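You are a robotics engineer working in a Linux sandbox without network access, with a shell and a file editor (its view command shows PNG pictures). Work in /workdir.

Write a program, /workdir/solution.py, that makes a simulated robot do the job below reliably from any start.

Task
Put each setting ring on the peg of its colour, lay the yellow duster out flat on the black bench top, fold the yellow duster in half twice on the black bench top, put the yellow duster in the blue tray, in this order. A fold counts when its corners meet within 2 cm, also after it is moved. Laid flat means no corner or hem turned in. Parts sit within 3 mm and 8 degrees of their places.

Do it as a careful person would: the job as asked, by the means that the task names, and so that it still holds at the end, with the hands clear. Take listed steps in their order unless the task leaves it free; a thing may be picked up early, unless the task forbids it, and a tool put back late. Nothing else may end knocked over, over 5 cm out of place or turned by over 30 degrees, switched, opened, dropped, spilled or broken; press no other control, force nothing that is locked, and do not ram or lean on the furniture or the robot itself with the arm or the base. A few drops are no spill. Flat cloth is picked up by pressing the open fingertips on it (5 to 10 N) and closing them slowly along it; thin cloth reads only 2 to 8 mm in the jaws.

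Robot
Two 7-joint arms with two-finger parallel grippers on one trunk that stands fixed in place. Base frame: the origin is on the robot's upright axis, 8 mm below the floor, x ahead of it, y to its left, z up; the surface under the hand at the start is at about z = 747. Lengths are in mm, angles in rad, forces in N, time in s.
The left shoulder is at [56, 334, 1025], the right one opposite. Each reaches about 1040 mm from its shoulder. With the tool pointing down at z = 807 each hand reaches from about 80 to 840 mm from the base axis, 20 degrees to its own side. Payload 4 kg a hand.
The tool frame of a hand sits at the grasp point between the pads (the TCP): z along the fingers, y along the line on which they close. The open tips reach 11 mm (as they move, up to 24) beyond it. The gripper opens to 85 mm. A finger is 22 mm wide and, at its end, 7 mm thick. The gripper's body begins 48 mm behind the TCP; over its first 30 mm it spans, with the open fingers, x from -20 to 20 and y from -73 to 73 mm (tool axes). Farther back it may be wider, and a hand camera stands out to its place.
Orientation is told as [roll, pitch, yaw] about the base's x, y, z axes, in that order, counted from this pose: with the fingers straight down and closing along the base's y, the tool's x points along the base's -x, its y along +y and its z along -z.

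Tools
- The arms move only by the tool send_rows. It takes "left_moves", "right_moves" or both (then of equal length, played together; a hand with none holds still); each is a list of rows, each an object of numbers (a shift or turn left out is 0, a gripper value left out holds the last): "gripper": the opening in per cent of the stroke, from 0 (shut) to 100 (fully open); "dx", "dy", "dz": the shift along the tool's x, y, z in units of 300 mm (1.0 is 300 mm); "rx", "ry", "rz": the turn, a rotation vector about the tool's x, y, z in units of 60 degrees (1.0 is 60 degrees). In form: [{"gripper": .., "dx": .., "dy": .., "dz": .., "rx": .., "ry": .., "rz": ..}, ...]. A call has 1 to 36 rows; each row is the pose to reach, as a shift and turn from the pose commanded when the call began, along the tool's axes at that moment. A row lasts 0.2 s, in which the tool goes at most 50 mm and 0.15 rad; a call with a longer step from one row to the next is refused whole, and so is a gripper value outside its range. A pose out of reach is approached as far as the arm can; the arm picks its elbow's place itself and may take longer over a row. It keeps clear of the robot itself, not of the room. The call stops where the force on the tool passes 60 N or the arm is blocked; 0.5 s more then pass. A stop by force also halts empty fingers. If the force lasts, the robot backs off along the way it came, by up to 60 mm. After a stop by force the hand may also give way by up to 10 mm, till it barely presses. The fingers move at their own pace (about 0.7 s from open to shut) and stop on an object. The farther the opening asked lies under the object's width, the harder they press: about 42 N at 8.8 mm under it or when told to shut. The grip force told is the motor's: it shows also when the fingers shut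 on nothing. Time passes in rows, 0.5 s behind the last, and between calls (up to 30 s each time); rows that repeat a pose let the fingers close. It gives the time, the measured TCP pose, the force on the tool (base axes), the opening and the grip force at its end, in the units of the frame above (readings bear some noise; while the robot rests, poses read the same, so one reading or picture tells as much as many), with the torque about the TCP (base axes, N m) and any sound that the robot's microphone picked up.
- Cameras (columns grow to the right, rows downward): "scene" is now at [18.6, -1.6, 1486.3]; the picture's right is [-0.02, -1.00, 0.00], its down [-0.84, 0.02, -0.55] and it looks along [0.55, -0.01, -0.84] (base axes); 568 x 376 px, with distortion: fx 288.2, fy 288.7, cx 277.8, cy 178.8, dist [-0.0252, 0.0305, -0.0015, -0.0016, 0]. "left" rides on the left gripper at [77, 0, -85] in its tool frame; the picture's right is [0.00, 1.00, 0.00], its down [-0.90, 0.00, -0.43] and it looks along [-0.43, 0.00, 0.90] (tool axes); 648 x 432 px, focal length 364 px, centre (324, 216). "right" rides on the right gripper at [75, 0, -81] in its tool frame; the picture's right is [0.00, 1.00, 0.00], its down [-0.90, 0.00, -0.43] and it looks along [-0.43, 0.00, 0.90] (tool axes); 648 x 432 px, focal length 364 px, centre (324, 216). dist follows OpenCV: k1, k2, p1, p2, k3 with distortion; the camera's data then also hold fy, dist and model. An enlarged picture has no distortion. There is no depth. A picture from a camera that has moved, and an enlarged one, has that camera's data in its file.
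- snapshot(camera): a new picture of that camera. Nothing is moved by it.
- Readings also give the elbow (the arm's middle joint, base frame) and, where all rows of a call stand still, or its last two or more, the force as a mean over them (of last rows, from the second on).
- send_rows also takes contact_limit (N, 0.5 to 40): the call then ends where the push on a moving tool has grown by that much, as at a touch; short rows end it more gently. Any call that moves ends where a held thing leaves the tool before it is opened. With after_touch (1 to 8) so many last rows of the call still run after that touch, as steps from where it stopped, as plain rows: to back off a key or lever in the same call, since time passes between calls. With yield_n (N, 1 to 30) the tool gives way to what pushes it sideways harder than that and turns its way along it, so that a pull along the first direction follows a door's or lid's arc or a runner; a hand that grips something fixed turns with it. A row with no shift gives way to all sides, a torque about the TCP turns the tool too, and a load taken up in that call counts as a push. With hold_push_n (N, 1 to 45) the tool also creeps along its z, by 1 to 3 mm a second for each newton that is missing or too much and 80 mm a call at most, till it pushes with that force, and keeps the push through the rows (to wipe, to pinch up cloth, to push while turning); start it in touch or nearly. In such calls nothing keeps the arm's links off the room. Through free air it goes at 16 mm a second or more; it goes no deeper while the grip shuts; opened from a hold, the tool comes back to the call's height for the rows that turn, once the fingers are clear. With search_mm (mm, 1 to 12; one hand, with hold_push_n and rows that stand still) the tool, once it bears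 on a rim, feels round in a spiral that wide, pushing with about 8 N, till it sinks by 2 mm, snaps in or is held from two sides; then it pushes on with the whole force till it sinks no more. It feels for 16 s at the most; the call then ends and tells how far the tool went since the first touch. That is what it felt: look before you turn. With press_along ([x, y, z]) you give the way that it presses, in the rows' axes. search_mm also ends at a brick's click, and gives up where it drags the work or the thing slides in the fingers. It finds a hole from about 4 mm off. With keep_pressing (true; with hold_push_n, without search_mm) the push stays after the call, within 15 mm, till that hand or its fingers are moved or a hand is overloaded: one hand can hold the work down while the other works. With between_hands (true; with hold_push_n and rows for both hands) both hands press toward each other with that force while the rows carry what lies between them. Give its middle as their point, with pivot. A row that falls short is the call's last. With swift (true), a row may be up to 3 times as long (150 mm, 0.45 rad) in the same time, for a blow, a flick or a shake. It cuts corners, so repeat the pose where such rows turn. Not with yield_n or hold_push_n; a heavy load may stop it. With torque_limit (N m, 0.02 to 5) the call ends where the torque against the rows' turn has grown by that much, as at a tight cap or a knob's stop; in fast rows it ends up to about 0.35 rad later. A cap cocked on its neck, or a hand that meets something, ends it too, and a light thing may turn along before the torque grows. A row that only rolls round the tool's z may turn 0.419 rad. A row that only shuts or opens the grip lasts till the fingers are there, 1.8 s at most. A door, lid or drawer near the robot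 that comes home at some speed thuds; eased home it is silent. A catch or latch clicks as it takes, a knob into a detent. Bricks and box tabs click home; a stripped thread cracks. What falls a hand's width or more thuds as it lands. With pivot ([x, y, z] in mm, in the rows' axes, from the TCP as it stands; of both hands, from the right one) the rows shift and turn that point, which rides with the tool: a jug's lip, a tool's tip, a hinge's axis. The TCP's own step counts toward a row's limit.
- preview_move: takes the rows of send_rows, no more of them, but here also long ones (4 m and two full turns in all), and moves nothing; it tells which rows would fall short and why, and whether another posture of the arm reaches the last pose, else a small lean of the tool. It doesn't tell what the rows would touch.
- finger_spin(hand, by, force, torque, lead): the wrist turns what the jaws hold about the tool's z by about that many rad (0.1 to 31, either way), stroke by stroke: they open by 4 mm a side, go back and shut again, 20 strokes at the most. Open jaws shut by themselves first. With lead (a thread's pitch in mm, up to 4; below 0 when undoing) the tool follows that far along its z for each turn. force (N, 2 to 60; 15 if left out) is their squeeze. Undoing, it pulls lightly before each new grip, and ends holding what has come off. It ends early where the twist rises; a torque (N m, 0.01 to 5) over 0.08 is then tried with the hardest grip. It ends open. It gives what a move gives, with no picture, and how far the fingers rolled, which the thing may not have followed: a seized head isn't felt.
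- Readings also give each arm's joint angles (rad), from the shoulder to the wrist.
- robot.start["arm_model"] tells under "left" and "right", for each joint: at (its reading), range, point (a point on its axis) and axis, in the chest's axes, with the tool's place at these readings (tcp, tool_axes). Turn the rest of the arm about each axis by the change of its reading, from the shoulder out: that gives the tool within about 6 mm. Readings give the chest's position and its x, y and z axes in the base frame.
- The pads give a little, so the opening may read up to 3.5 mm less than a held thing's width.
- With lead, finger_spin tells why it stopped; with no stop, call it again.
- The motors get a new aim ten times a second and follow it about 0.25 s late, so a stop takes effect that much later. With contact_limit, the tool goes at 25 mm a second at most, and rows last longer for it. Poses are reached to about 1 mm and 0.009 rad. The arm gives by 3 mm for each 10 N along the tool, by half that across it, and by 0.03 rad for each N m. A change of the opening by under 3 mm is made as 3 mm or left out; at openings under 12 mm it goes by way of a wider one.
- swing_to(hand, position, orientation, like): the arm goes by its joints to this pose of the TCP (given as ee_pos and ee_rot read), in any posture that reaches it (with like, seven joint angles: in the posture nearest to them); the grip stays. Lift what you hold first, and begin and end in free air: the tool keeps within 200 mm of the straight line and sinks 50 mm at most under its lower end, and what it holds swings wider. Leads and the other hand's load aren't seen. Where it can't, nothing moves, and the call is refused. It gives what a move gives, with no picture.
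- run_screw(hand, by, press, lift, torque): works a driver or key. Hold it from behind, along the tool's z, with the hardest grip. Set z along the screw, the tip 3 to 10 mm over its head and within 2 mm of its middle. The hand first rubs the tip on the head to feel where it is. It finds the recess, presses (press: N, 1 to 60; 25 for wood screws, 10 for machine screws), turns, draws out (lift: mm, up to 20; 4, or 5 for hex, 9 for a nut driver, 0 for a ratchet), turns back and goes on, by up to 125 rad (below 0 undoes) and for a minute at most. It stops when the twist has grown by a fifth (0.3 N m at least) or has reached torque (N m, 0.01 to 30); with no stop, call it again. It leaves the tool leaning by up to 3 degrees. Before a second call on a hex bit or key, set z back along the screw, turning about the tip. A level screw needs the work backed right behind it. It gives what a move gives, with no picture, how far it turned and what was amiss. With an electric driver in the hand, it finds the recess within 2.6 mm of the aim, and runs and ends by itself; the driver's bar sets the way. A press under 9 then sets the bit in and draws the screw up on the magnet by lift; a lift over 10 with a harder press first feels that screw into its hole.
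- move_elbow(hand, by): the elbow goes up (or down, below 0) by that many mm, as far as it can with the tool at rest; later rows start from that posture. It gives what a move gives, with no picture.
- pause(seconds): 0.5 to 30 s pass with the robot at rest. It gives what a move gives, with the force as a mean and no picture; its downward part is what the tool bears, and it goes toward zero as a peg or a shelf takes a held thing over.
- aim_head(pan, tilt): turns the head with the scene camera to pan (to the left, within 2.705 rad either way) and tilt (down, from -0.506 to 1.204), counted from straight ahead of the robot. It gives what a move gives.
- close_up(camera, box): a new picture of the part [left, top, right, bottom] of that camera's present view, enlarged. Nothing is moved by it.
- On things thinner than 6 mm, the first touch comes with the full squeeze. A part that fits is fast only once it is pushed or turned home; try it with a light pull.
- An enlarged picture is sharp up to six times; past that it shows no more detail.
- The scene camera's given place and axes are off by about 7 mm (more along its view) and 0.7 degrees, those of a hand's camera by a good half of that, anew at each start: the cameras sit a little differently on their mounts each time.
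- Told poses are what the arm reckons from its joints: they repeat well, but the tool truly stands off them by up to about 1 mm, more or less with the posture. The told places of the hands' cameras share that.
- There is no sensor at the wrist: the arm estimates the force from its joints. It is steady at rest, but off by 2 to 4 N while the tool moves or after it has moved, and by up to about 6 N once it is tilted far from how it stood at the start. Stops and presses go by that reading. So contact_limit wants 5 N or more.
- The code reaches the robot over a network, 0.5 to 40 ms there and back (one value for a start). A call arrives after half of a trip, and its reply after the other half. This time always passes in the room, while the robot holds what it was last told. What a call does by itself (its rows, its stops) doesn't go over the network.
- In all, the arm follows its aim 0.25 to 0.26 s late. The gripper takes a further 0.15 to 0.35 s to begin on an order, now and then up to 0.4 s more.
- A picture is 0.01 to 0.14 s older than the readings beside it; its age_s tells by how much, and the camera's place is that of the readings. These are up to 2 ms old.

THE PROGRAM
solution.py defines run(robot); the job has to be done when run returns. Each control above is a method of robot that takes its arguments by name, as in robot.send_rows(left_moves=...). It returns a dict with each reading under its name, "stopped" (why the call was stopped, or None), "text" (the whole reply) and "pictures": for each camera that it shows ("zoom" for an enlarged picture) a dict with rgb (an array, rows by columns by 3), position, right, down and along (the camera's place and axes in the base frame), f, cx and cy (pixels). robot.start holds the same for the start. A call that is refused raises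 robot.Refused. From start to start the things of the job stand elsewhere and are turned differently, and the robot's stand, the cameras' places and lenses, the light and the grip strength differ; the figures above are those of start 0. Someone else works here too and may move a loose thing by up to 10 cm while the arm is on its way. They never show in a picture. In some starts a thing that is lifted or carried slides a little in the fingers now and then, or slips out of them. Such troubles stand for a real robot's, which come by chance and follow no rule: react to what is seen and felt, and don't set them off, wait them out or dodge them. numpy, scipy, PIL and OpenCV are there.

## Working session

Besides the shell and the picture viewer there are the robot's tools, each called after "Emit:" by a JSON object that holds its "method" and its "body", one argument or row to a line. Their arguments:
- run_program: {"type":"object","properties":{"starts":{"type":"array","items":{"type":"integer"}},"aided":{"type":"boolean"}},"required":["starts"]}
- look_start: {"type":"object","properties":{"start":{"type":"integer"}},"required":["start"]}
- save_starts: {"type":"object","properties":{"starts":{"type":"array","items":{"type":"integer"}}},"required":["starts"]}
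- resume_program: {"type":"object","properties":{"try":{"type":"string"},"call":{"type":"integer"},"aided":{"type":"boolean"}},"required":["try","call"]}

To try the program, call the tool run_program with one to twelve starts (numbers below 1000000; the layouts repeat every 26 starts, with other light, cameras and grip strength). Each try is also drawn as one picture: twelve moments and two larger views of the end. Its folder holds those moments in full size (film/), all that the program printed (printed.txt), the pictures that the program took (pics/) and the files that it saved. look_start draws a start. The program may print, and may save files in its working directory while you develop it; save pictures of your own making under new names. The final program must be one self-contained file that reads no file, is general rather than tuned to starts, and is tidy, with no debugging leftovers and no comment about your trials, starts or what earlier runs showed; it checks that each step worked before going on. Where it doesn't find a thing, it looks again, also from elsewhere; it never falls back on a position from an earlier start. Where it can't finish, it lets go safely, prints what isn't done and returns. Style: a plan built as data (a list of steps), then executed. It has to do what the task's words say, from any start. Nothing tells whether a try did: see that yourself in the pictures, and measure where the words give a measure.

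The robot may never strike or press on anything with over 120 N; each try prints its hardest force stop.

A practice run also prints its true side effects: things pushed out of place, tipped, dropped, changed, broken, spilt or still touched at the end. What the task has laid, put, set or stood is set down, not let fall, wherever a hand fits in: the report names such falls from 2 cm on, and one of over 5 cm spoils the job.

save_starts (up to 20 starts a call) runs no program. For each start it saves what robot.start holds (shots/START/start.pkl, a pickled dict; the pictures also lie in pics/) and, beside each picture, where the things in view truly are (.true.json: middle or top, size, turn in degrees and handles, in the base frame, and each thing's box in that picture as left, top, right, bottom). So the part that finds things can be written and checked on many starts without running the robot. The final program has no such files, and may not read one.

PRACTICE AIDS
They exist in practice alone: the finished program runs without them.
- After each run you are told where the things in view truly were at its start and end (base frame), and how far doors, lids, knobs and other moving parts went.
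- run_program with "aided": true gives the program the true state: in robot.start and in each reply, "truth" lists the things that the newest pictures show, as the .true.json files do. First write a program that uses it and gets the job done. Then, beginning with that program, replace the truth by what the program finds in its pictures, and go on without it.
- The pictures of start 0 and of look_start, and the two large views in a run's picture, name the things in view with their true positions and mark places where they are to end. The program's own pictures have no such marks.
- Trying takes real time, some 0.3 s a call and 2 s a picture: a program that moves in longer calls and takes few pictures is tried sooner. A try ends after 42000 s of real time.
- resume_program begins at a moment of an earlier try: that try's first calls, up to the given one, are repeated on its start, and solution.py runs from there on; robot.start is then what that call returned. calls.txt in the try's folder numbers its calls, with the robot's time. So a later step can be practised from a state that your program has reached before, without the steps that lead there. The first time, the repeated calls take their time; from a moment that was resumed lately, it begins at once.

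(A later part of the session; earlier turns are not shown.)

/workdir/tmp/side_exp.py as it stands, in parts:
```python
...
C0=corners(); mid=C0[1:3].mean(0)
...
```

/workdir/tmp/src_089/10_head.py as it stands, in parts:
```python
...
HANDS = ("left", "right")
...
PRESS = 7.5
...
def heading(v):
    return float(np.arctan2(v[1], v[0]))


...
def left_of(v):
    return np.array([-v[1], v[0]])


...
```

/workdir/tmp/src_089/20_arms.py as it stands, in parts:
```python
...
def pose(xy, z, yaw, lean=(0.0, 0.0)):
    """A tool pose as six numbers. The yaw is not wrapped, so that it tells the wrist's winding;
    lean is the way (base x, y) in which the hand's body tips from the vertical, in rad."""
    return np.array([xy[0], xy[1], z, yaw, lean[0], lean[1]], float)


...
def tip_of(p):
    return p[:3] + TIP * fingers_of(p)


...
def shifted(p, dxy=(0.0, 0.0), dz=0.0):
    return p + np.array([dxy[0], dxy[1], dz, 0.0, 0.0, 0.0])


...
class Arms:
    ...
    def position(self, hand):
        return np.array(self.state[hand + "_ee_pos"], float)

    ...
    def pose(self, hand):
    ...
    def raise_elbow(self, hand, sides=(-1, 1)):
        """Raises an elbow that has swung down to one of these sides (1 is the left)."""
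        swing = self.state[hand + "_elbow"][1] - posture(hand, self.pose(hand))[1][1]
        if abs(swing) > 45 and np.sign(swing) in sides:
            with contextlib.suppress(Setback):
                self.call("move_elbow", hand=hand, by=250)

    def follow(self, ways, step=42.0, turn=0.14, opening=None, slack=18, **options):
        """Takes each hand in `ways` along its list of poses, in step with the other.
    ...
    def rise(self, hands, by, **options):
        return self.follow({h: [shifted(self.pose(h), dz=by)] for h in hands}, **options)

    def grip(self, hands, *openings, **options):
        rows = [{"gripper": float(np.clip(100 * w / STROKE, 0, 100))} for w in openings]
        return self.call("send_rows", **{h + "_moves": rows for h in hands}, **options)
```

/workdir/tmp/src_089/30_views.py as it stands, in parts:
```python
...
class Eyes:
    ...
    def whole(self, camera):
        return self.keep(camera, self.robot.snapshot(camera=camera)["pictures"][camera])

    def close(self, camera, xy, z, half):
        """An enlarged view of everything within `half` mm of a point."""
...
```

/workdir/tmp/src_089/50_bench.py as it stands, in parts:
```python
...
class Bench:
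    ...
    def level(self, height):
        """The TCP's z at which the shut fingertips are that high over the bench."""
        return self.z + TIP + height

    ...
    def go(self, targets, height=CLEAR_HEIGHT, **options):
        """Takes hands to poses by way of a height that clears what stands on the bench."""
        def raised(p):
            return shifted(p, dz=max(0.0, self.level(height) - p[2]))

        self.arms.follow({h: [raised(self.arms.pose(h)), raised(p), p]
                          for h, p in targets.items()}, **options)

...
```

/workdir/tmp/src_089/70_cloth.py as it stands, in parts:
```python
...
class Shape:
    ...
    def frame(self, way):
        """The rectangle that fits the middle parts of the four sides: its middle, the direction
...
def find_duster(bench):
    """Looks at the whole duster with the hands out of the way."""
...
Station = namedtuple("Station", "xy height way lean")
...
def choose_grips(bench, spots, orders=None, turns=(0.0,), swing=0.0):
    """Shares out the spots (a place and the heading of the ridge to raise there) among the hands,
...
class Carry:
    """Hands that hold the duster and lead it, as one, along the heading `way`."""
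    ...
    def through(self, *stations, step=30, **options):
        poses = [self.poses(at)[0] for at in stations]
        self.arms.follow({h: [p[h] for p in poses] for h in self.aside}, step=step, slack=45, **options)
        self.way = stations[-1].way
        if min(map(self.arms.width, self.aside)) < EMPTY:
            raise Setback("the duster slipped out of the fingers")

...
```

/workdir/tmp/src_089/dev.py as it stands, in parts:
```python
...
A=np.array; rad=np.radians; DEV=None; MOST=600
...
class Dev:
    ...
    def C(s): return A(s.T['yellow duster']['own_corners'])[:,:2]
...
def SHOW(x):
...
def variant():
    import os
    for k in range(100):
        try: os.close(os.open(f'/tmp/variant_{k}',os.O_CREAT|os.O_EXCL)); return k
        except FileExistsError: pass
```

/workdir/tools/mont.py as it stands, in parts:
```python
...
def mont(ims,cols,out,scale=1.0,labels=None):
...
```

```bash
cd /workdir && cat src/dev.py; ls tools; cat tools/full.sh tools/res.sh tools/pe.sh; cat tools/aim2.py tools/folds.py tools/lay.py
```

```text
# ---- development harness (not part of the final program) ----
import time, pickle
A=np.array; rad=np.radians; DEV=None; MOST=600
np.set_printoptions(precision=1,suppress=True,linewidth=200)
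class Dev:
    def __init__(s,robot,verbose=True):
        s._r=robot; s.Refused=robot.Refused; s.n=0; s.start=robot.start; s.T={}; s.v=verbose; s.log=open('log.txt','w'); s.cam=None; s.t0=time.time()
        if 'left_ee_pos' not in s.start: s.start=s.pause(seconds=0.5)
        s.note(s.start); globals()['DEV']=s; s.shapes=[]
    def note(s,o):
        for x in o.get('truth',[]): s.T[x['name']]=x
    def say(s,*a):
        print(*a,file=s.log,flush=True)
        if s.v: print(*a)
    def __getattr__(s,name):
        def f(**k):
            t=time.time()
            try: o=getattr(s._r,name)(**k)
            except s._r.Refused as e:
                s.say('>> REFUSED',name,e); raise
            s.n+=1; s.note(o)
            if s.n>MOST: raise SystemExit('dev guard')
            if 'left_ee_pos' in o:
                ex=[l for l in o['text'].split('\n') if not l.startswith(('t:','left_','right_','chest','head pan','left joints','right joints'))]
                nr=len(k.get('left_moves',k.get('right_moves',[])))
                s.say('>>',s.n,name[:5],nr,f"{time.time()-t:.0f}s t{o['t']}",*[f"| {h[0]} {o[h+'_ee_pos']} y{np.degrees(o[h+'_ee_rot'][2]):.0f} F{o.get(h+'_mean force',o[h+'_contact_force'])} w{o[h+'_width']} e{o[h+'_elbow'][1]:.0f} j{o[h+'_joint angles'][6]:.1f}" for h in HANDS if h+'_moves' in k or k.get('hand')==h or name=='pause'],*[e[:160] for e in ex])
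            else: print('>>',s.n,name,k if name!='preview_move' else '',file=s.log,flush=True)
            return o
        return f
    def see(s,P=None,r=220,name='',cam='scene'):
        if P is None or s.cam is None or cam!='scene':
            o=s.snapshot(camera=cam); c=o['pictures'][cam]
            if cam=='scene': s.cam=c
        else: c=s.cam
        if P is not None:
            d=A(P,float)-c['position']; z=d@c['along']; u=c['cx']+c['f']*(d@c['right'])/z; v=c['cy']+c['f']*(d@c['down'])/z
            H,W=c['rgb'].shape[:2]; h=min(r*c['f']/z,H/2); w=min(h*1.5,W/2); u=np.clip(u,w,W-w); v=np.clip(v,h,H-h)
            o=s.close_up(camera=cam,box=[int(u-w),int(v-h),int(u+w),int(v+h)]); c=o['pictures']['zoom']
        cv2.imwrite(f'v{s.n:03d}_{name}.png',c['rgb'][:,:,::-1]); s.tell(name); return c
    def tell(s,name=''):
        d=s.T.get('yellow duster')
        if d: s.say('   duster',name,A(d['own_corners']).astype(int).tolist(),'open',d['lies_open'],'top',d['top_z'],{k:v for k,v in d.items() if k not in('name','centre','corners','own_corners','lies_open','top_z')} or '')
    @property
    def C(s): return A(s.T['yellow duster']['own_corners'])[:,:2]
    @property
    def z(s): return s.T['black bench top']['top'][2]
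PARK={'left':pose((330,400),1030,np.pi),'right':pose((330,-400),1030,np.pi)}
def home(a):
    for h in HANDS:
        a.call('swing_to',hand=h,position=list(PARK[h][:3]),orientation=[0,0,float(np.pi)],like=[-0.25,0.15,0,1.9,0,1.1,0])
def park(a): a.follow({h:[PARK[h]] for h in HANDS})
def DBG(*a):
    if a[0]=='STEP':
        if a[1].startswith(('lay','pat','fold','put the duster')): save_state(DEV,a[2])
        a=a[:2]
    if a[0]=='SETBACK':
        print('#',DEV.n,end=' ')
        if not isinstance(a[1],Setback): import traceback; print(traceback.format_exc()[-600:])
    np.set_printoptions(precision=1,suppress=True,linewidth=200,legacy='1.25')
    f=lambda x: round(float(x),2) if isinstance(x,(float,np.floating)) else tuple(map(f,x)) if isinstance(x,tuple) else x
    t=' '.join(str(f(x)) for x in a).replace('array(','').replace('])',']')
    print(f'#{DEV.n}',t,file=DEV.log,flush=True)
def spread(r):
    C=A(r.T['yellow duster']['own_corners']); return [int(dist(C[i],C[j])) for i,j in ((0,1),(1,2),(2,3),(3,0),(0,2),(1,3))]
def SHOW(x):
    r=DEV
    if isinstance(x,View): cv2.imwrite(f'w{r.n:03d}.png',np.uint8(np.clip(x.rgb,0,255))[:,:,::-1]); return
    v=x.plan.view; im=np.uint8(np.clip(v.rgb,0,255))[:,:,::-1].copy(); z=x.plan.z
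    for u in v.pixels(x.outline[::4],z): cv2.circle(im,tuple(np.round(u).astype(int)),0,(255,0,255),1)
    for u in v.pixels(x.corners,z): cv2.circle(im,tuple(np.round(u).astype(int)),6,(0,255,0),1)
    d=r.T.get('yellow duster')
    if d:
        for i,c in enumerate(d['own_corners']):
            u=v.pixels(c[:2],c[2]).astype(int); cv2.circle(im,tuple(u),2,(0,0,255),-1); cv2.putText(im,str(i),tuple(u+6),0,0.5,(255,255,255),1)
        cv2.putText(im,f"{d['lies_open']} {spread(r)}",(65,im.shape[0]-8),0,0.7,(255,255,255),1); DBG('TRUE',d['lies_open'],spread(r),A(d['own_corners']).astype(int).tolist())
    cv2.imwrite(f'v{r.n:03d}.png',im)
    r.shapes.append(dict(n=r.n,rgb=np.uint8(np.clip(v.rgb,0,255)),place=v.place,axes=v.axes,lens=v.lens,z=z,outline=x.outline,truth=d)); pickle.dump(r.shapes,open('shapes.pkl','wb'))

KEEP=('z','front','outlines','pegs','ring_hand','head','duster_side','crease','edges','radii','seated')
def save_state(r,b):
    import base64
    d={k:getattr(b,k) for k in KEEP if hasattr(b,k)}; d['pegs']={c:tuple(p) for c,p in b.pegs.items()}; d['errors']=b.eyes.errors
    open(f'state{r.n:03d}.txt','w').write(base64.b64encode(pickle.dumps(d)).decode())
def load_state(r,text):
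    import base64
    d=pickle.loads(base64.b64decode(text)); r.start=dict(r.start,pictures={}); b=Bench(r)
    for c,e in d.pop('errors').items(): b.eyes.errors[c][:]=e
    d['pegs']={c:Round(*p) for c,p in d['pegs'].items()}; b.__dict__.update(d); p,n=b.edges[-1]; b.arms.wall=p-30*n,n
    for c in ('scene',*HANDS): b.eyes.whole(c)
    return b
def layers(r,way):
    C=A(r.T['yellow duster']['own_corners']); D=C-C.mean(0); return np.round(np.c_[D[:,:2]@toward(way),D[:,:2]@left_of(toward(way)),D[:,2]]).astype(int).tolist()
def snap(b,cam,name=''):
    v=b.eyes.whole(cam); cv2.imwrite(f'w{DEV.n:03d}{name}.png',np.uint8(np.clip(v.rgb,0,255))[:,:,::-1])
def side_cam(b,hand,xy,frm,d=200):
    # a low sideways look with a hand camera from heading frm
    seat,sight=b.eyes.seat(hand); p=pose(xy,b.z,wound(hand,xy,frm+np.pi),0.75*toward(frm)); p[:3]-=axes_of(p)@(seat+d*sight); p[2]=max(p[2],b.level(25)); b.go({hand:p},opening=85); b.eyes.whole(hand)
def zoom(b,cam,xy,half,h=10): SHOW(b.eyes.close(cam,xy,b.z+h,half))
def variant():
    import os
    for k in range(100):
        try: os.close(os.open(f'/tmp/variant_{k}',os.O_CREAT|os.O_EXCL)); return k
        except FileExistsError: pass
aim2.py
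all.py
corners.py
data.py
ed.py
exp.sh
flat.py
folds.py
full.sh
kinks.py
last.sh
lay.py
layouts.py
lint.py
log.sh
mont.py
pe.sh
pic.py
pick.py
res.sh
seq.py
#!/bin/bash
/workdir/tools/exp.sh <<'X'
def run(robot):
    r=Dev(robot,False); b=Bench(r); execute(b,STEPS)
    if r.T: print(spread(r))
X
#!/bin/bash
# res.sh RUN statefile-number  < experiment body (gets r, b)
cd /workdir; { echo "STATE='$(cat runs/$1/state$2.txt)'"; echo "def run(robot):"; echo "    r=Dev(robot,False); b=bench=load_state(r,STATE); arms=b.arms"; sed 's/^/    /'; } | tools/exp.sh
#!/bin/bash
# pe.sh RUN STATE INNER V
{ echo "INNER=$3; V=$4"; cat /workdir/tmp/pinch_exp.py; } | /workdir/tools/res.sh $1 $2
import re,glob,sys,numpy as np,pickle
unit=lambda v:v/np.linalg.norm(v); left=lambda v:np.array([-v[1],v[0]]); tw=lambda a:np.array([np.cos(a),np.sin(a)])
fmt=lambda D:' '.join('%3d,%3d'%tuple(np.round(d)) for d in D)
rows=[]
for run in sorted(sum([glob.glob(f'/workdir/runs/{p}_*') for p in sys.argv[1:]],[])):
    S={s['n']:s for s in pickle.load(open(run+'/shapes.pkl','rb'))}
    for part in open(run+'/log.txt').read().split(' STEP '):
        T=re.findall(r'#(\d+) TRUE \S+ \[.*?\] (.*)',part); w=re.findall(r'pinch (.*)',part); rw=re.findall(r'runway \[.*?\] (\S+)',part)
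        CC=[np.array(S[int(t[0])]['truth']['own_corners'],float) for t in T]
        if part.startswith('fold the duster in half\n') and rw and len(CC)>1:
            f=re.findall(r'frame \[.*?\] \[(.*?)\]',part)[-1]; a=unit(np.array(f.split(),float)); C=CC[-2][:,:2]; bottom=(C-C.mean(0))@a>0
        if part.startswith('fold the duster in half again') and rw and len(CC)>1 and len(w)==1:
            f=re.findall(r'frame \[(.*?)\] \[(.*?)\] (\S+)',part)[-1]; a=unit(np.array(f[1].split(),float)); m=np.array(f[0].split(),float); C=CC[-2][:,:2]; far=(C-C.mean(0))@a>0
            order=[np.flatnonzero((far==x)&(bottom==y))[0] for x,y in((0,0),(0,1),(1,1),(1,0))]
            L=[np.array(eval(x))[:2] for x in re.findall(r'\| l (\[.*?\])',part[part.index('strayed'):])]
            P=(C[order]-L[0])@a; drift=(L[1]-L[0])@a; fm=(m-L[0])@a
            a=tw(np.radians(float(rw[0]))); D=CC[-1][order,:2]@np.array([a,-left(a)]).T; D=D[:3]-D[3]; sp=np.linalg.norm(CC[-1][:,None]-CC[-1],axis=2).max()
            aim=-(P[1]+P[2])/2
            rows.append((aim,f"{run[15:17]}/{run.split('start')[1]:>3} bites {part.count('bite')} {w[-1]:11} P {P.round()} aim in {aim:5.1f} out {-(P[0]+P[3])/2:5.1f} frame-true {fm+aim:4.1f} len {f[2]} drift {drift:4.1f} | F2 {fmt(D)} ={sp:3.0f}"))
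for _,t in sorted(rows): print(t)
# per-stage corner report + montage of the looks after each fold
import sys,re,glob,cv2,numpy as np
from mont import mont
ims=[];lb=[]
for run in sys.argv[1:]:
    step=None; rows=[]
    for l in open(f'/workdir/runs/{run}/log.txt'):
        if ' STEP ' in l: step=l.split('STEP ')[1].strip(); rows.append([step,None,None,''])
        if ' pinch ' in l and rows: rows[-1][3]=l.split('pinch')[1].strip()
        m=re.match(r'#(\d+) TRUE (\S+) (\[.*?\]) (.*)',l)
        if m and rows: rows[-1][1:3]=int(m[1]),np.array(eval(m[4]))
    out=run
    for step,n,C,w in rows:
        if n is None or not step.startswith(('lay','pat','fold','put the d')): continue
        d=[int(round(np.linalg.norm((C[i]-C[j])[:2]))) for i,j in ((0,1),(1,2),(2,3),(3,0),(0,2),(1,3))]
        tag={'lay':'L','put':'T','pat':'L'}.get(step[:3],'F2' if 'again' in step else 'F1')
        out+=f" | {tag}#{n} {'' if tag=='L' else 'w'+w.replace(' ','')} {[x for x in d if x<200] if tag!='L' else d[:4]} z{(C[:,2]-C[:,2].min()).tolist()}".replace(', ',',')
        ims.append(cv2.resize(cv2.imread(f'/workdir/runs/{run}/v{n:03d}.png')[:,70:-70],None,fx=0.62,fy=0.62,interpolation=cv2.INTER_AREA)); lb.append(f"{run.split('start')[1]}:{n}")
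    print(out)
mont(ims,4 if len(ims)<=8 else 6 if len(ims)%4 else 8 if len(ims)>20 else 4,'/workdir/tmp/a.png',1,lb)
# offsets of layers 1..3 from the bottom layer: (toward spine, toward first crease), before F2 (mirrored), after F2, in the tray
import re,glob,sys,numpy as np
unit=lambda v:v/np.linalg.norm(v); left=lambda v:np.array([-v[1],v[0]]); tw=lambda a:np.array([np.cos(a),np.sin(a)])
fmt=lambda D:' '.join('%3d,%3d'%tuple(np.round(d)) for d in D)
R=[];RT=[]
for run in sorted(sum([glob.glob(f'/workdir/runs/{p}_*') for p in sys.argv[1:]],[])):
    import pickle; S={s['n']:s for s in pickle.load(open(run+'/shapes.pkl','rb'))}; order=None
    for part in open(run+'/log.txt').read().split(' STEP '):
        T=re.findall(r'#(\d+) TRUE \S+ \[.*?\] (.*)',part); w=re.findall(r'pinch (.*)',part); rw=re.findall(r'runway \[.*?\] (\S+)',part)
        CC=[np.array(S[int(t[0])]['truth']['own_corners'],float) for t in T]
        if part.startswith('fold the duster in half\n') and rw and len(CC)>1:
            f=re.findall(r'frame \[.*?\] \[(.*?)\]',part)[-1]; a=unit(np.array(f.split(),float)); C=CC[-2][:,:2]; bottom=(C-C.mean(0))@a>0
        if part.startswith('fold the duster in half again') and rw and len(CC)>1:
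            f=re.findall(r'frame \[.*?\] \[(.*?)\]',part)[-1]; a=unit(np.array(f.split(),float)); C=CC[-2][:,:2]; far=(C-C.mean(0))@a>0
            order=[np.flatnonzero((far==x)&(bottom==y))[0] for x,y in((0,0),(0,1),(1,1),(1,0))]
            P=C[order]@np.array([a,-left(a)]).T; pre=[(P[1]-P[0]),(P[2]-P[3])*[-1,1]]
            a=tw(np.radians(float(rw[0]))); D=CC[-1][order,:2]@np.array([a,-left(a)]).T; D=D[:3]-D[3]; sp=np.linalg.norm(CC[-1][:,None]-CC[-1],axis=2).max()
            print(f"\n{run[15:17]}/{run.split('start')[1]:>3} n{len(w)} {w[-1]:11} pre {fmt(pre)} | F2 {fmt(D)} ={sp:3.0f}",end='')
            if sp<24: R.append(D)
        if part.startswith('put the duster') and w and len(CC)>1 and order:
            o=S[int(T[-1][0])]['outline']; import cv2; bx=cv2.boxPoints(cv2.minAreaRect(np.float32(o))); d=bx.mean(0)-CC[-1][:,:2].mean(0); a=unit(d+left(d))
            E=CC[-1][order,:2]@np.array([a,-left(a)]).T; E=E[:3]-E[3]; s2=np.linalg.norm(CC[-1][:,None]-CC[-1],axis=2).max()
            print(f" | {w[-1]:6} T {fmt(E)} ={s2:3.0f}",end='')
            if sp<24 and run[14:17]>'066': RT.append(E-D)
print('\nmean',fmt(np.mean(R,0)),'sd',fmt(np.std(R,0)),'| transfer adds',fmt(np.mean(RT,0)),'sd',fmt(np.std(RT,0)))
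```

```bash
cd /workdir && cat tmp/pinch_exp.py; echo ------; cat tmp/side_exp.py; cat tools/exp.sh; ls runs | tail -15; export PYTHONPATH=$PYTHONPATH:tools; python3 tools/aim2.py 078 089; nproc; free -g
```

```text
k=variant(); span,upto,rise,off=V[k]
shape=find_duster(b); C0=A(r.T['yellow duster']['own_corners'])
middle, ahead, _, width = shape.frame(0); L=left_of(ahead)
far=(C0[:,:2]-middle)@ahead>0; inner=np.isin(range(4),INNER)
order=[np.flatnonzero((far==x)&(inner==y))[0] for x,y in((0,0),(0,1),(1,1),(1,0))]
true_mid=C0[order[1:3],:2].mean(0)
middle = middle - [2.5, 0] + (0.5+off) * ahead
aside = (width / 2 - 31) * L
grips = choose_grips(b, [(middle + side * aside, heading(aside)) for side in (1, -1)])
touch_down(b,grips,span)
if upto==0: arms.grip(grips, *np.arange(span, 12, -9), 0, 0, 0, hold_push_n=PRESS)
else:
    arms.grip(grips, *np.linspace(span, upto, int(round((span-upto)/9))+1), upto, hold_push_n=PRESS)
    arms.rise(grips,rise); arms.grip(grips,0,0)
carry=Carry(b,grips,heading(ahead))
carry.through(Station(carry.start,60,carry.way,0),Station(carry.start,190,carry.way,0))
SHOW(b.eyes.close('left',tip_of(arms.pose('left'))[:2]+[0,15],tip_of(arms.pose('left'))[2],45))
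b.eyes.whole('scene'); C=A(r.T['yellow duster']['own_corners'])[order]
ln=np.linalg.norm(C-tip_of(arms.pose('left')),axis=1); y=(C[:,:2]-carry.start)@L
print('RES',V[k],'aim',round((carry.start-true_mid)@ahead,1),[arms.width(h) for h in HANDS],'len',ln.round(),'y',y.round())
------
def corners():
    b.eyes.close('scene',middle,b.z,260); return A(r.T['yellow duster']['own_corners'])[:,:2]
shape=find_duster(b); k=variant()
middle, ahead, _, width = shape.frame(0); L=left_of(ahead)
C0=corners(); mid=C0[1:3].mean(0)
off,span,inset=V[k]
xy=mid+off*ahead-inset*L
p=tip_pose(xy,b.z,wound('right',xy,heading(L)))
grips={'right':p}
touch_down(b,grips,span)
side_cam(b,'left',xy+inset*L,heading(L),210); b.eyes.whole('left')
print(V[k],'aim',(arms.position('right')[:2]-mid)@ahead)
for ws in [[w] for w in np.arange(span-9,12,-8)]+[[0,0]]:
    arms.grip(grips,*ws,hold_push_n=PRESS); print(arms.width('right'),(corners()-C0)@ahead,end=' | '); zoom(b,'left',xy+inset*L,36,10)
b.go({'left':REST['left']})
arms.rise(['right'],70); print((corners()-C0)@ahead)
#!/bin/bash
# solution.py = library + harness + experiment (stdin, or the last one with "again")
cd /workdir; [ "$1" = again ] || cat > tmp/exp.py
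rm -f /tmp/variant_*; cat src/[0-8]*.py src/dev.py tmp/exp.py > solution.py; python3 tools/lint.py
089_start89
089_start91
089_start92
089_start93
090_start86
091_start86
092_start86
093_start86
094_start66
095_start86
096_start86
097_start86
098_start86
099_start86
100_start86
89/ 93 bites 1 [3.6, 3.9]  P [-176. -172.  184.  175.] aim in  -6.0 out   0.5 frame-true -4.0 len 359.26 drift  0.5 | F2  -5, -3  -7,  1 -27, 33 = 43
89/ 86 bites 3 [4.1, 4.3]  P [-173. -171.  179.  173.] aim in  -4.4 out  -0.4 frame-true -2.8 len 358.04 drift  0.8 | F2  -2,  0 -17, 14 -16, 12 = 22
78/ 66 bites 0 [3.8, 3.8]  P [-177. -174.  182.  164.] aim in  -4.2 out   6.3 frame-true -2.2 len 358.72 drift  1.6 | F2  -3, -5 -16, 17 -18, 14 = 26
89/ 86 bites 1 [3.5, 3.5]  P [-176. -174.  182.  178.] aim in  -3.6 out  -0.6 frame-true -1.5 len 359.78 drift  1.2 | F2  -5, -2 -16, 19  -9,  5 = 25
78/ 84 bites 0 [3.5, 3.1]  P [-179. -175.  182.  175.] aim in  -3.5 out   1.5 frame-true -1.5 len 360.78 drift -0.8 | F2  -7,  1  -5,  5  -3,  1 = 13
78/ 62 bites 0 [3.6, 3.6]  P [-176. -176.  179.  178.] aim in  -1.6 out  -1.1 frame-true  0.7 len 360.26 drift  1.7 | F2  -1, -4  -4,  2  -3,  1 =  7
89/ 82 bites 2 [4.8, 4.8]  P [-179. -175.  177.  171.] aim in  -1.0 out   3.8 frame-true  0.5 len 360.84 drift  0.1 | F2 -11, -1 -10,  6  -9,  4 = 15
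78/ 59 bites 0 [3.9, 3.9]  P [-178. -178.  179.  175.] aim in  -0.9 out   1.9 frame-true  0.3 len 361.24 drift -1.0 | F2  -2,  1  -3,  4  -4,  1 =  8
89/ 83 bites 3 [5.1, 4.3]  P [-173. -177.  175.  175.] aim in   0.9 out  -0.9 frame-true  2.4 len 359.3 drift  0.6 | F2  -3, -2  -8, -1  -2,  4 =  9
89/ 91 bites 3 [5.1, 4.1]  P [-174. -176.  174.  178.] aim in   1.3 out  -2.4 frame-true  2.6 len 359.06 drift  0.5 | F2   0, -2  -4,  2  -2, 13 = 16
89/ 89 bites 1 [5.3, 3.6]  P [-170. -179.  176.  179.] aim in   1.7 out  -4.3 frame-true  3.3 len 361.87 drift  1.3 | F2   3, -3  -4,  0   0,  3 =  8
89/105 bites 3 [4.7, 4.7]  P [-175. -181.  176.  178.] aim in   2.5 out  -1.8 frame-true  3.8 len 364.08 drift  1.0 | F2  -3,  5  -6,  2   0,  3 =  7
89/ 92 bites 3 [3.9, 5.7]  P [-170. -179.  174.  174.] aim in   2.8 out  -2.2 frame-true  4.7 len 360.55 drift  1.4 | F2   3, -1  -6,  1  -1,  2 = 10
78/ 55 bites 0 [4.1, 3.7]  P [-169. -181.  175.  175.] aim in   2.9 out  -3.1 frame-true  4.3 len 362.69 drift  1.9 | F2  -1,  0  -1,  3  -1,  3 = 12
89/ 93 bites 3 [4.5, 3.9]  P [-167. -181.  175.  181.] aim in   2.9 out  -7.1 frame-true  4.5 len 363.12 drift  0.8 | F2  -3,  7 -15, 17 -11, 15 = 23
78/ 64 bites 0 [4.1, 3.7]  P [-166. -178.  173.  176.] aim in   3.0 out  -4.6 frame-true  5.2 len 361.14 drift  1.2 | F2   0,  2  -5,  4  -1,  8 =  8
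78/ 61 bites 0 [4.0, 4.4]  P [-167. -181.  174.  182.] aim in   4.0 out  -7.0 frame-true  5.8 len 366.51 drift  0.6 | F2   4, -2  -3,  3  -2, 10 = 14
89/ 78 bites 3 [5.2, 3.6]  P [-173. -183.  173.  175.] aim in   4.7 out  -1.2 frame-true  5.5 len 362.52 drift  0.5 | F2   2, 10  -8, 18   0,  3 = 20
78/ 66 bites 0 [4.5, 3.1]  P [-170. -182.  171.  176.] aim in   5.6 out  -2.9 frame-true  6.4 len 362.98 drift  0.5 | F2  -4, 10 -34, 39  -2,  6 = 51
89/ 80 bites 3 [4.4, 4.0]  P [-174. -179.  164.  178.] aim in   7.8 out  -2.3 frame-true  9.5 len 361.85 drift  1.0 | F2  -4,  4 -19, 16   9,  9 = 29
2
               total        used        free      shared  buff/cache   available
Mem:               3           0           3           0           0           3
Swap:              0           0           0
```

```bash
cd /workdir && cat > tmp/pinch_exp.py <<'X'
k=variant(); mode,span,rise,off,inset=V[k]
shape=find_duster(b); C0=A(r.T['yellow duster']['own_corners'])
middle, ahead, _, width = shape.frame(0); L=left_of(ahead)
far=(C0[:,:2]-middle)@ahead>0; inner=np.isin(range(4),INNER)
order=[np.flatnonzero((far==x)&(inner==y))[0] for x,y in((0,0),(0,1),(1,1),(1,0))]
true_mid=C0[order[1:3],:2].mean(0)
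middle = middle + ((true_mid-middle)@ahead+off) * ahead
grips = choose_grips(b, [(middle + (width/2-inset)*L, heading(L)),(middle - (width/2-31)*L, heading(L))])
def pinch(g,span):
    arms.follow({h: [shifted(p, dz=30), shifted(p, dz=2)] for h, p in g.items()}, step=5, contact_limit=9)
    arms.grip(g, span, span, span, hold_push_n=PRESS)
    arms.grip(g, *np.arange(span, 12, -9), 0, 0, 0, hold_push_n=PRESS)
b.go({h: shifted(p, dz=50) for h, p in grips.items()}, opening=span)
for hand in grips: arms.raise_elbow(hand)
if mode=='both': pinch(grips,span)
else:
    pinch({'right':grips['right']},span)
    if rise: arms.rise(['right'],rise,step=15)
    SHOW(b.eyes.close('scene',middle,b.z,230))
    pinch({'left':grips['left']},span)
carry=Carry(b,grips,heading(ahead))
carry.through(Station(carry.start,60,carry.way,0),Station(carry.start,190,carry.way,0))
SHOW(b.eyes.close('left',tip_of(arms.pose('left'))[:2]+[0,15],tip_of(arms.pose('left'))[2],45))
b.eyes.whole('scene'); C=A(r.T['yellow duster']['own_corners'])[order]
ln=np.linalg.norm(C-tip_of(arms.pose('left')),axis=1); y=(C[:,:2]-carry.start)@L
print('RES',V[k],'aim',round((carry.start-true_mid)@ahead,1),[arms.width(h) for h in HANDS],'len',ln.round(),'y',y.round())
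X
ls runs/089_start86/state*; tools/pe.sh 089_start86 237 "[1,2]" "[('seq',63,0,-5,31),('seq',63,25,-5,31),('seq',63,0,5,31),('seq',63,25,5,31),('both',63,0,5,31),('both',63,0,-5,31)]"
```

```text
runs/089_start86/state139.txt
runs/089_start86/state223.txt
runs/089_start86/state237.txt
runs/089_start86/state251.txt
runs/089_start86/state495.txt
runs/089_start86/state510.txt
runs/089_start86/state526.txt
```

Emit:
{"method": "resume_program", "body": {
  "try": "089_start86",
  "call": 237,
  "aided": true
}}

```text
start 86: the program ran to its end; ended at 441 s after 16 calls; force stops 0; side effects: gc cloth is still touched; picture: runs/101_start86/film.png
truly, at the start (base frame, mm): wooden peg stand middle [624.0, 130.0, 764.0], turned -124.0 degrees; white-banded setting ring middle [511.0, 290.0, 752.0], turned -84.0 degrees; blue-banded setting ring middle [461.0, 189.0, 752.0], turned 108.0 degrees; green-banded setting ring middle [716.0, 340.0, 752.0], turned -166.0 degrees; red-banded setting ring middle [413.0, 70.0, 752.0], turned -103.0 degrees; yellow duster middle [774.0, -171.0, 764.0], its own corners [[715.0, -105.0, 748.0], [644.0, -203.0, 746.0], [850.0, -207.0, 746.0], [871.0, -85.0, 746.0]], 28% lying open; black bench top top [651.0, -173.0, 745.0], turned -96.0 degrees; tray top [638.0, -469.0, 749.0], turned -127.0 degrees; blue tray middle [638.0, -469.0, 758.0], turned -127.0 degrees
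truly, at the end (base frame, mm): wooden peg stand middle [623.0, 130.0, 764.0], turned -124.0 degrees; white-banded setting ring middle [671.0, 200.0, 770.0], turned -57.0 degrees; blue-banded setting ring middle [642.0, 159.0, 770.0], turned -149.0 degrees; green-banded setting ring middle [612.0, 114.0, 770.0], turned -154.0 degrees; red-banded setting ring middle [578.0, 64.0, 770.0], turned -54.0 degrees; yellow duster middle [448.0, -129.0, 875.0], its own corners [[445.0, -37.0, 801.0], [446.0, -44.0, 798.0], [454.0, -49.0, 784.0], [466.0, -49.0, 799.0]], 6% lying open; black bench top top [651.0, -173.0, 745.0], turned -96.0 degrees; tray top [638.0, -469.0, 749.0], turned -127.0 degrees; blue tray middle [638.0, -469.0, 758.0], turned -127.0 degrees
RES ('seq', 63, 0, -5, 31) aim -3.6 [4.3, 4.1] len [134. 135. 148. 135.] y [94. 87. 82. 82.]
```

Emit:
{"method": "resume_program", "body": {
  "try": "089_start86",
  "call": 237,
  "aided": true
}}

```text
start 86: the program ran to its end; ended at 437 s after 17 calls; force stops 0; side effects: gc cloth is still touched; picture: runs/102_start86/film.png
truly, at the start (base frame, mm): wooden peg stand middle [624.0, 130.0, 764.0], turned -124.0 degrees; white-banded setting ring middle [511.0, 290.0, 752.0], turned -84.0 degrees; blue-banded setting ring middle [461.0, 189.0, 752.0], turned 108.0 degrees; green-banded setting ring middle [716.0, 340.0, 752.0], turned -166.0 degrees; red-banded setting ring middle [413.0, 70.0, 752.0], turned -103.0 degrees; yellow duster middle [774.0, -171.0, 764.0], its own corners [[715.0, -105.0, 748.0], [644.0, -203.0, 746.0], [850.0, -207.0, 746.0], [871.0, -85.0, 746.0]], 28% lying open; black bench top top [651.0, -173.0, 745.0], turned -96.0 degrees; tray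 top [638.0, -469.0, 749.0], turned -127.0 degrees; blue tray middle [638.0, -469.0, 758.0], turned -127.0 degrees
truly, at the end (base frame, mm): wooden peg stand middle [623.0, 130.0, 764.0], turned -124.0 degrees; white-banded setting ring middle [671.0, 200.0, 770.0], turned -57.0 degrees; blue-banded setting ring middle [642.0, 159.0, 770.0], turned -149.0 degrees; green-banded setting ring middle [612.0, 114.0, 770.0], turned -154.0 degrees; red-banded setting ring middle [578.0, 64.0, 770.0], turned -54.0 degrees; yellow duster middle [449.0, -134.0, 876.0], its own corners [[445.0, -44.0, 800.0], [446.0, -51.0, 798.0], [457.0, -71.0, 771.0], [469.0, -56.0, 800.0]], 7% lying open; black bench top top [651.0, -173.0, 745.0], turned -96.0 degrees; tray top [638.0, -469.0, 749.0], turned -127.0 degrees; blue tray middle [638.0, -469.0, 758.0], turned -127.0 degrees
RES ('seq', 63, 25, -5, 31) aim -4.4 [4.1, 3.5] len [132. 133. 159. 133.] y [87. 80. 60. 75.]
```

```bash
cd /workdir && export PYTHONPATH=$PYTHONPATH:tools; cat tools/mont.py; python3 -c "
import glob,cv2
from mont import mont
f=sorted(glob.glob('runs/10[12]_*/[vw]*.png')); print(f)
mont([cv2.resize(cv2.imread(x),(600,400)) for x in f],3,'tmp/a.png',1,[x[5:] for x in f])"
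```

```text
import sys,cv2,numpy as np
def mont(ims,cols,out,scale=1.0,labels=None):
    ims=[cv2.imread(i) if isinstance(i,str) else i for i in ims]
    h=max(i.shape[0] for i in ims);w=max(i.shape[1] for i in ims)
    rows=(len(ims)+cols-1)//cols
    M=np.zeros((rows*h,cols*w,3),np.uint8)
    for k,i in enumerate(ims):
        i=i.copy()
        if labels: cv2.putText(i,str(labels[k]),(5,20),0,0.6,(0,255,255),2)
        M[k//cols*h:k//cols*h+i.shape[0],k%cols*w:k%cols*w+i.shape[1]]=i
    if scale!=1: M=cv2.resize(M,None,fx=scale,fy=scale,interpolation=cv2.INTER_AREA if scale<1 else cv2.INTER_CUBIC)
    cv2.imwrite(out,M)
if __name__=='__main__':
    mont(sys.argv[4:],int(sys.argv[2]),sys.argv[1],float(sys.argv[3]),labels=['/'.join(a.split('/')[-2:]) for a in sys.argv[4:]])
['runs/101_start86/v005.png', 'runs/101_start86/w010.png', 'runs/101_start86/w015.png', 'runs/102_start86/v005.png', 'runs/102_start86/w011.png', 'runs/102_start86/w016.png']
```

View /workdir/tmp/a.png

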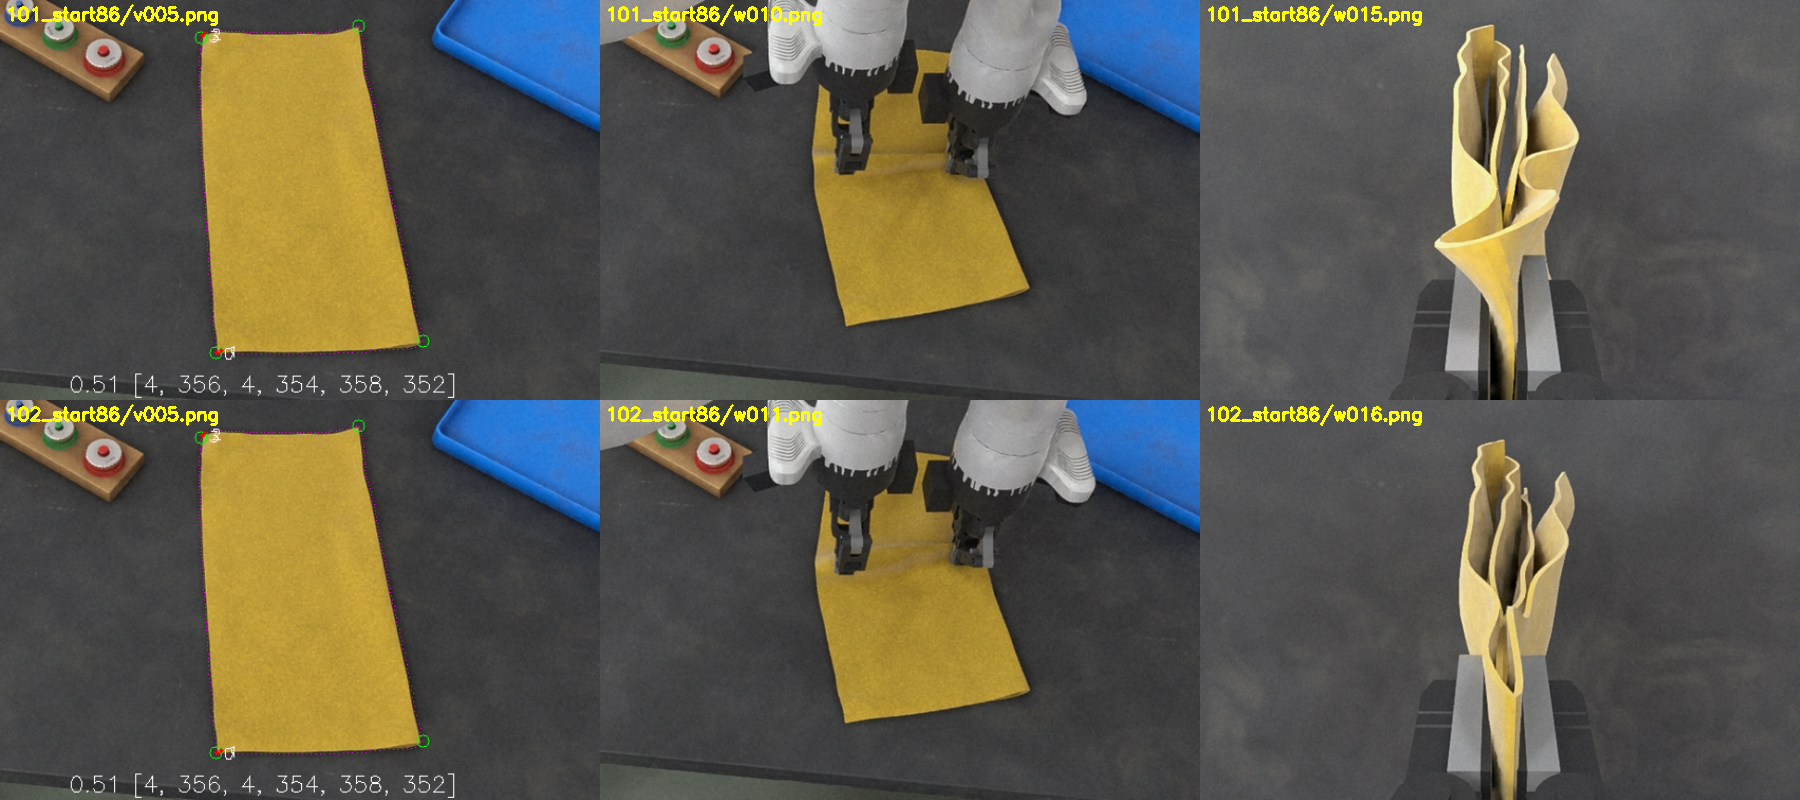

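```bash
cd /workdir && head -c 600 runs/101_start86/calls.txt; echo; tail -n 12 runs/101_start86/calls.txt | cut -c1-220; ls runs/101_start86; grep -oh "hold_push_n[^,)]*" runs/*/calls.txt | sort | uniq -c
```

```text
1 7.0 s swing_to
2 14.4 s swing_to
3 15.6 s aim_head
4 15.6 s snapshot
5 15.7 s snapshot
6 18.8 s send_rows
7 21.6 s send_rows
8 23.1 s send_rows
9 25.4 s send_rows
10 29.1 s send_rows
11 31.8 s send_rows
12 33.3 s send_rows
13 36.0 s send_rows
14 36.0 s close_up
15 36.2 s close_up
16 39.5 s send_rows
17 39.5 s snapshot
18 43.0 s send_rows
19 43.0 s snapshot
20 46.2 s send_rows
21 46.2 s snapshot
22 48.1 s send_rows
23 48.1 s snapshot
24 51.4 s send_rows
25 51.4 s snapshot
26 53.2 s move_elbow
27 56.9 s send_rows
28 56.9 s snapshot
29 56.9 s close_up
30 57.0 s close_up
31 57.7 s send_rows
32 6
242 413.5 s close_up
243 418.1 s send_rows
244 420.6 s send_rows
245 421.7 s send_rows
246 430.2 s send_rows
247 430.2 s close_up
248 432.7 s send_rows
249 433.8 s send_rows
250 438.9 s send_rows
251 440.8 s send_rows
252 440.8 s close_up
253 440.9 s snapshot
calls.txt
film
film.png
log.txt
pics
printed.txt
shapes.pkl
solution.py
v005.png
w010.png
w015.png
```

```bash
cd /workdir && grep -h "^PRESS\|^SECOND_FOLD" runs/*/solution.py | sort | uniq -c; for f in $(ls -d runs/*/ | awk -F_ '!s[$1]++'); do [ -f $f/solution.py ] && sed -n '/^def run(robot)/,$p' $f/solution.py | grep -v "^STATE" | awk '/^def run/{b=""} {b=b"\n"$0} END{print b}' | grep -o "hold_push_n=[0-9a-z.]\+\|PRESS'\]=.\{0,30\}\|V=\[.\{0,100\}" | sort -u | tr '\n' ' ' | sed "s|^|$f |;s|$|\n|"; done | awk '{k=$0; sub(/^[^ ]* /,"",k)} !s[k]++' | cut -c1-200
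```

```text
    135 PRESS = 7.5
     12 SECOND_FOLD = Pinch(31, 63, 1, 5.4), Pinch(22, 57, 1, 5.4), Pinch(31, 71, 1, np.inf)
     20 SECOND_FOLD = Pinch(31, 63, 2, 5.4), Pinch(22, 57, 2, 5.4), Pinch(31, 71, 2, np.inf)
     24 SECOND_FOLD = Pinch(inset=31, span=63, behind=-0.5)
runs/014_start3/ hold_push_n=10 
runs/036_start3/ hold_push_n=4 
runs/051_start33/ PRESS']=press; touch_down(b,shape,grip hold_push_n=press 
runs/063_start26/ hold_push_n=15 
runs/079_start66/ hold_push_n=press 
runs/095_start86/ V=[(63,22,6,0),(63,22,6,3),(63,22,6,-3),(63,0,0,3)] 
runs/099_start86/ V=[(-6,63,15),(6,63,15)] 
runs/101_start86/ V=[('seq',63,0,-5,31),('seq',63,25,-5,31),('seq',63,0,5,31),('seq',63,25,5,31),('both',63,0,5,31),('bot 
```

```bash
cd /workdir; for d in runs/079_* runs/08[0-8]_* runs/051_* runs/09[0-9]_*; do echo "== $d: $(grep -v '^$' $d/printed.txt | cut -c1-230 | head -3)"; done; sed -n '/^def run(robot)/,$p' runs/079_start66/solution.py | tail -22 | cut -c1-220
```

```text
== runs/079_start66: 63 9 7.5
-2 [3.5, 6.6] [-28. -27.  21.  27.]
75 [3.8, 3.8] [-26. -22.   0.   0.]
== runs/080_start66: pinched [[594, 142, 5], [591, 139, 3], [291, 132, 6], [308, 148, 3]]
30 [[587, 141, 5], [584, 138, 3], [290, 132, 6], [307, 148, 3]]
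60 [[567, 142, 5], [564, 139, 3], [307, 127, 6], [323, 143, 3]]
== runs/081_start66: 40 9 7.5 3
-3 [2.4, 3.5] [ 16. -19. -16.  13.]
80 [3.1, 3.5] [ -3. -12. -14.   0.]
== runs/082_start66: 40 3.2 7.5 8
-3 [5.2, 2.1] [ 15. -19. -17.  15.]
80 [2.1, 6.6] [ -3. -13. -16.   0.]
== runs/083_start66: 30 9 7.5 8
-3 [2.4, 2.4] [ 11. -14. -18.  13.]
80 [2.4, 2.4] [ -3. -13. -15.   0.]
== runs/084_start66: 54 9 7.5 8
-3 [2.4, 2.8] [ 24. -46. -22.  25.]
80 [2.4, 2.8] [  1. -22. -28.  -2.]
== runs/085_start66: 40 3.2 13
-3 [[2.4, 2.1]] [ 15. -20. -15.  14.] [2.4, 2.1]
65 [[2.4, 3.5], [2.4, 2.1]] [ -3. -11. -13.   0.] [2.4, 2.1]
== runs/086_start66: 40 40 13
-3 [[3.8, 2.8], [2.1, 2.8]] [ 15. -20. -15.   8.] [2.1, 2.4]
65 [[2.1, 5.2], [2.1, 2.1]] [ -3. -12. -13.   0.] [2.1, 2.1]
== runs/087_start66: 34 11 13
-3 [[2.8, 2.4]] [ 13. -18. -15.  14.] [2.1, 2.4]
65 [[2.4, 2.8]] [ -2. -11. -26.   0.] [2.4, 2.4]
== runs/088_start79: # 19 Could not lay the duster out flat this time: the duster slipped out of the fingers
# 111 Could not lay the duster out flat this time: the left hand fell short of its pose
# 130 Could not lay the duster out flat this time: the left hand fell short of its pose
== runs/051_start33: 0 63 9 7.5 t 4.6 w [3.7, 8.7] moved [-28.9 -25.9  32.2  33.2]
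   44 [7.8, 7.3]
   24 [6.9, 8.9]
== runs/090_start86: down [63.5, 64.4] [[269, -46, 2], [271, -50, 1], [627, -46, 1], [623, -44, 1]]
pinched [3.5, 4.1] [[300, -44, 2], [302, -48, 1], [596, -44, 1], [592, -42, 1]]
30 [3.5, 3.5] [[305, -44, 2], [308, -48, 1], [589, -42, 1], [585, -41, 1]]
== runs/091_start86: variant 0
pinched [3.5, 3.5] [[299, -46, 2], [301, -50, 1], [595, -41, 1], [590, -39, 1]]
bite [4.3, 3.5] [[297, -47, 2], [300, -51, 1], [595, -40, 1], [590, -39, 1]]
== runs/092_start86: variant 1
pinched [4.3, 3.5] [[298, -46, 2], [301, -50, 1], [601, -48, 1], [593, -44, 1]]
bite [4.1, 4.9] [[298, -46, 2], [300, -50, 1], [604, -51, 1], [594, -46, 1]]
== runs/093_start86: variant 2
pinched [3.5, 3.2] [[299, -45, 2], [301, -49, 1], [595, -43, 1], [591, -42, 1]]
[5, 3, 3, 6, 3, 7]
== runs/094_start66: 0 [54] 54.9 7.7 [-3. -3.  5.  6.]
0 [45] 45.8 9.6 [-8. -8. 10. 11.]
0 [36] 37.1 8.5 [-14. -14.  15.  16.]
== runs/095_start86: RES (63, 22, 6, 0) aim -2.7 [3.5, 4.1] len [149. 152. 154. 150.] y [89. 83. 85. 83.]
== runs/096_start86: RES (63, 22, 6, 3) aim -0.1 [4.1, 4.1] len [149. 151. 153. 148.] y [91. 86. 86. 85.]
== runs/097_start86: RES (63, 22, 6, -3) aim -5.9 [3.5, 4.1] len [148. 162. 163. 150.] y [83. 58. 73. 81.]
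== runs/098_start86: RES (63, 0, 0, 3) aim 0.5 [3.5, 3.5] len [148. 149. 151. 145.] y [85. 80. 86. 84.]
== runs/099_start86: (-6, 63, 15) aim -5.745179606482308
55.1 [ 6.1  6.1 -2.  -3. ] | 46.4 [10.2 10.2 -6.9 -7.9] | 37.1 [ 16.2  16.2 -12.8 -13.8] | 28.7 [ 22.3  22.3 -17.8 -18.8] | 21.5 [ 28.4  27.4 -19.7 -21.7] | 12.8 [ 34.5  33.4 -27.6 -28.6] | 3.5 [ 36.5  35.5 -32.6 -38.6] | [ 74.7  
    v=b.eyes.whole(cam); cv2.imwrite(f'w{DEV.n:03d}{name}.png',np.uint8(np.clip(v.rgb,0,255))[:,:,::-1])
def side_cam(b,hand,xy,frm,d=200):
    # a low sideways look with a hand camera from heading frm
    seat,sight=b.eyes.seat(hand); p=pose(xy,b.z,wound(hand,xy,frm+np.pi),0.75*toward(frm)); p[:3]-=axes_of(p)@(seat+d*sight); p[2]=max(p[2],b.level(25)); b.go({hand:p},opening=85); b.eyes.whole(hand)
def zoom(b,cam,xy,half,h=10): SHOW(b.eyes.close(cam,xy,b.z+h,half))
def variant():
    import os
    for k in range(100):
        try: os.close(os.open(f'/tmp/variant_{k}',os.O_CREAT|os.O_EXCL)); return k
        except FileExistsError: pass
STATE='gASVzAcAAAAAAAB9lCiMAXqUjBZudW1weS5fY29yZS5tdWx0aWFycmF5lIwGc2NhbGFylJOUjAVudW1weZSMBWR0eXBllJOUjAJmOJSJiIeUUpQoSwOMATyUTk5OSv////9K/////0sAdJRiQwgzMzMzM2OHQJSGlFKUjAVmcm9udJRoAowMX3JlY29uc3RydWN0lJOUaAWMB25kYXJyY
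def run(robot):
    r=Dev(robot,False); b=bench=load_state(r,STATE); arms=b.arms
    k=variant(); span,step,press=[(63,9,7.5),(63,4,7.5),(63,9,12),(46,9,7.5),(63,9,5),(46,4,12)][k]
    sh=find_duster(b); middle,ahead,L,W=sh.frame(b.crease+np.pi/2); aside=(W/2-31)*left_of(ahead)
    print(span,step,press)
    for at in (-2,75,-80):
        grips=choose_grips(b,[(middle+at*ahead+s*aside,heading(aside)) for s in (1,-1)])
        touch_down(b,grips,span); arms.grip(grips,span,span,hold_push_n=press); C=r.C.copy()
        arms.grip(grips,*np.arange(span,12,-step),0,0,0,hold_push_n=press)
        zoom(b,'left',middle+at*ahead+aside,60,5); b.eyes.whole('scene'); print(at,[arms.width(h) for h in HANDS],((r.C-C)@ahead).round())
        arms.rise(HANDS,5); arms.grip(HANDS,20); arms.rise(HANDS,50)
```

```bash
cd /workdir && cat > tmp/pinch_exp.py <<'X'
k=variant(); span,press,off,inset,step=V[k]
shape=find_duster(b); C0=A(r.T['yellow duster']['own_corners'])
middle, ahead, _, width = shape.frame(0); L=left_of(ahead)
far=(C0[:,:2]-middle)@ahead>0; inner=np.isin(range(4),INNER)
order=[np.flatnonzero((far==x)&(inner==y))[0] for x,y in((0,0),(0,1),(1,1),(1,0))]
true_mid=C0[order[1:3],:2].mean(0)
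middle = middle + ((true_mid-middle)@ahead+off) * ahead
grips = choose_grips(b, [(middle + (width/2-inset)*L, heading(L)),(middle - (width/2-31)*L, heading(L))])
def moved():
    b.eyes.whole('scene'); return ((r.C-C0[:,:2])@ahead)[order].round()
b.go({h: shifted(p, dz=50) for h, p in grips.items()}, opening=span)
for hand in grips: arms.raise_elbow(hand)
arms.follow({h: [shifted(p, dz=30), shifted(p, dz=2)] for h, p in grips.items()}, step=5, contact_limit=9)
arms.grip(grips, span, span, span, hold_push_n=press); aim=(arms.position('left')[:2]-true_mid)@ahead
arms.grip(grips, *np.arange(span, 12, -step), 0, 0, 0, hold_push_n=press); m=moved(); z=arms.position('left')[2]-b.level(0); w=[arms.width(h) for h in HANDS]
carry=Carry(b,grips,heading(ahead))
carry.through(Station(carry.start,60,carry.way,0),Station(carry.start,190,carry.way,0))
SHOW(b.eyes.close('left',tip_of(arms.pose('left'))[:2]+[0,15],tip_of(arms.pose('left'))[2],45))
C=A(r.T['yellow duster']['own_corners'])[order]
ln=np.linalg.norm(C-tip_of(arms.pose('left')),axis=1); y=(C[:,:2]-carry.start)@L
print('RES',V[k],'aim',round(aim,1),'moved',m,'z',round(z,1),w,[arms.width(h) for h in HANDS],'len',ln.round(),'y',y.round())
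X
tools/pe.sh 089_start86 237 "[1,2]" "[(63,7.5,-6,31,9),(63,18,-6,31,9),(75,7.5,-6,31,9),(51,7.5,-6,31,9),(83,7.5,-6,31,9)]"
```

```text
(no output)
```

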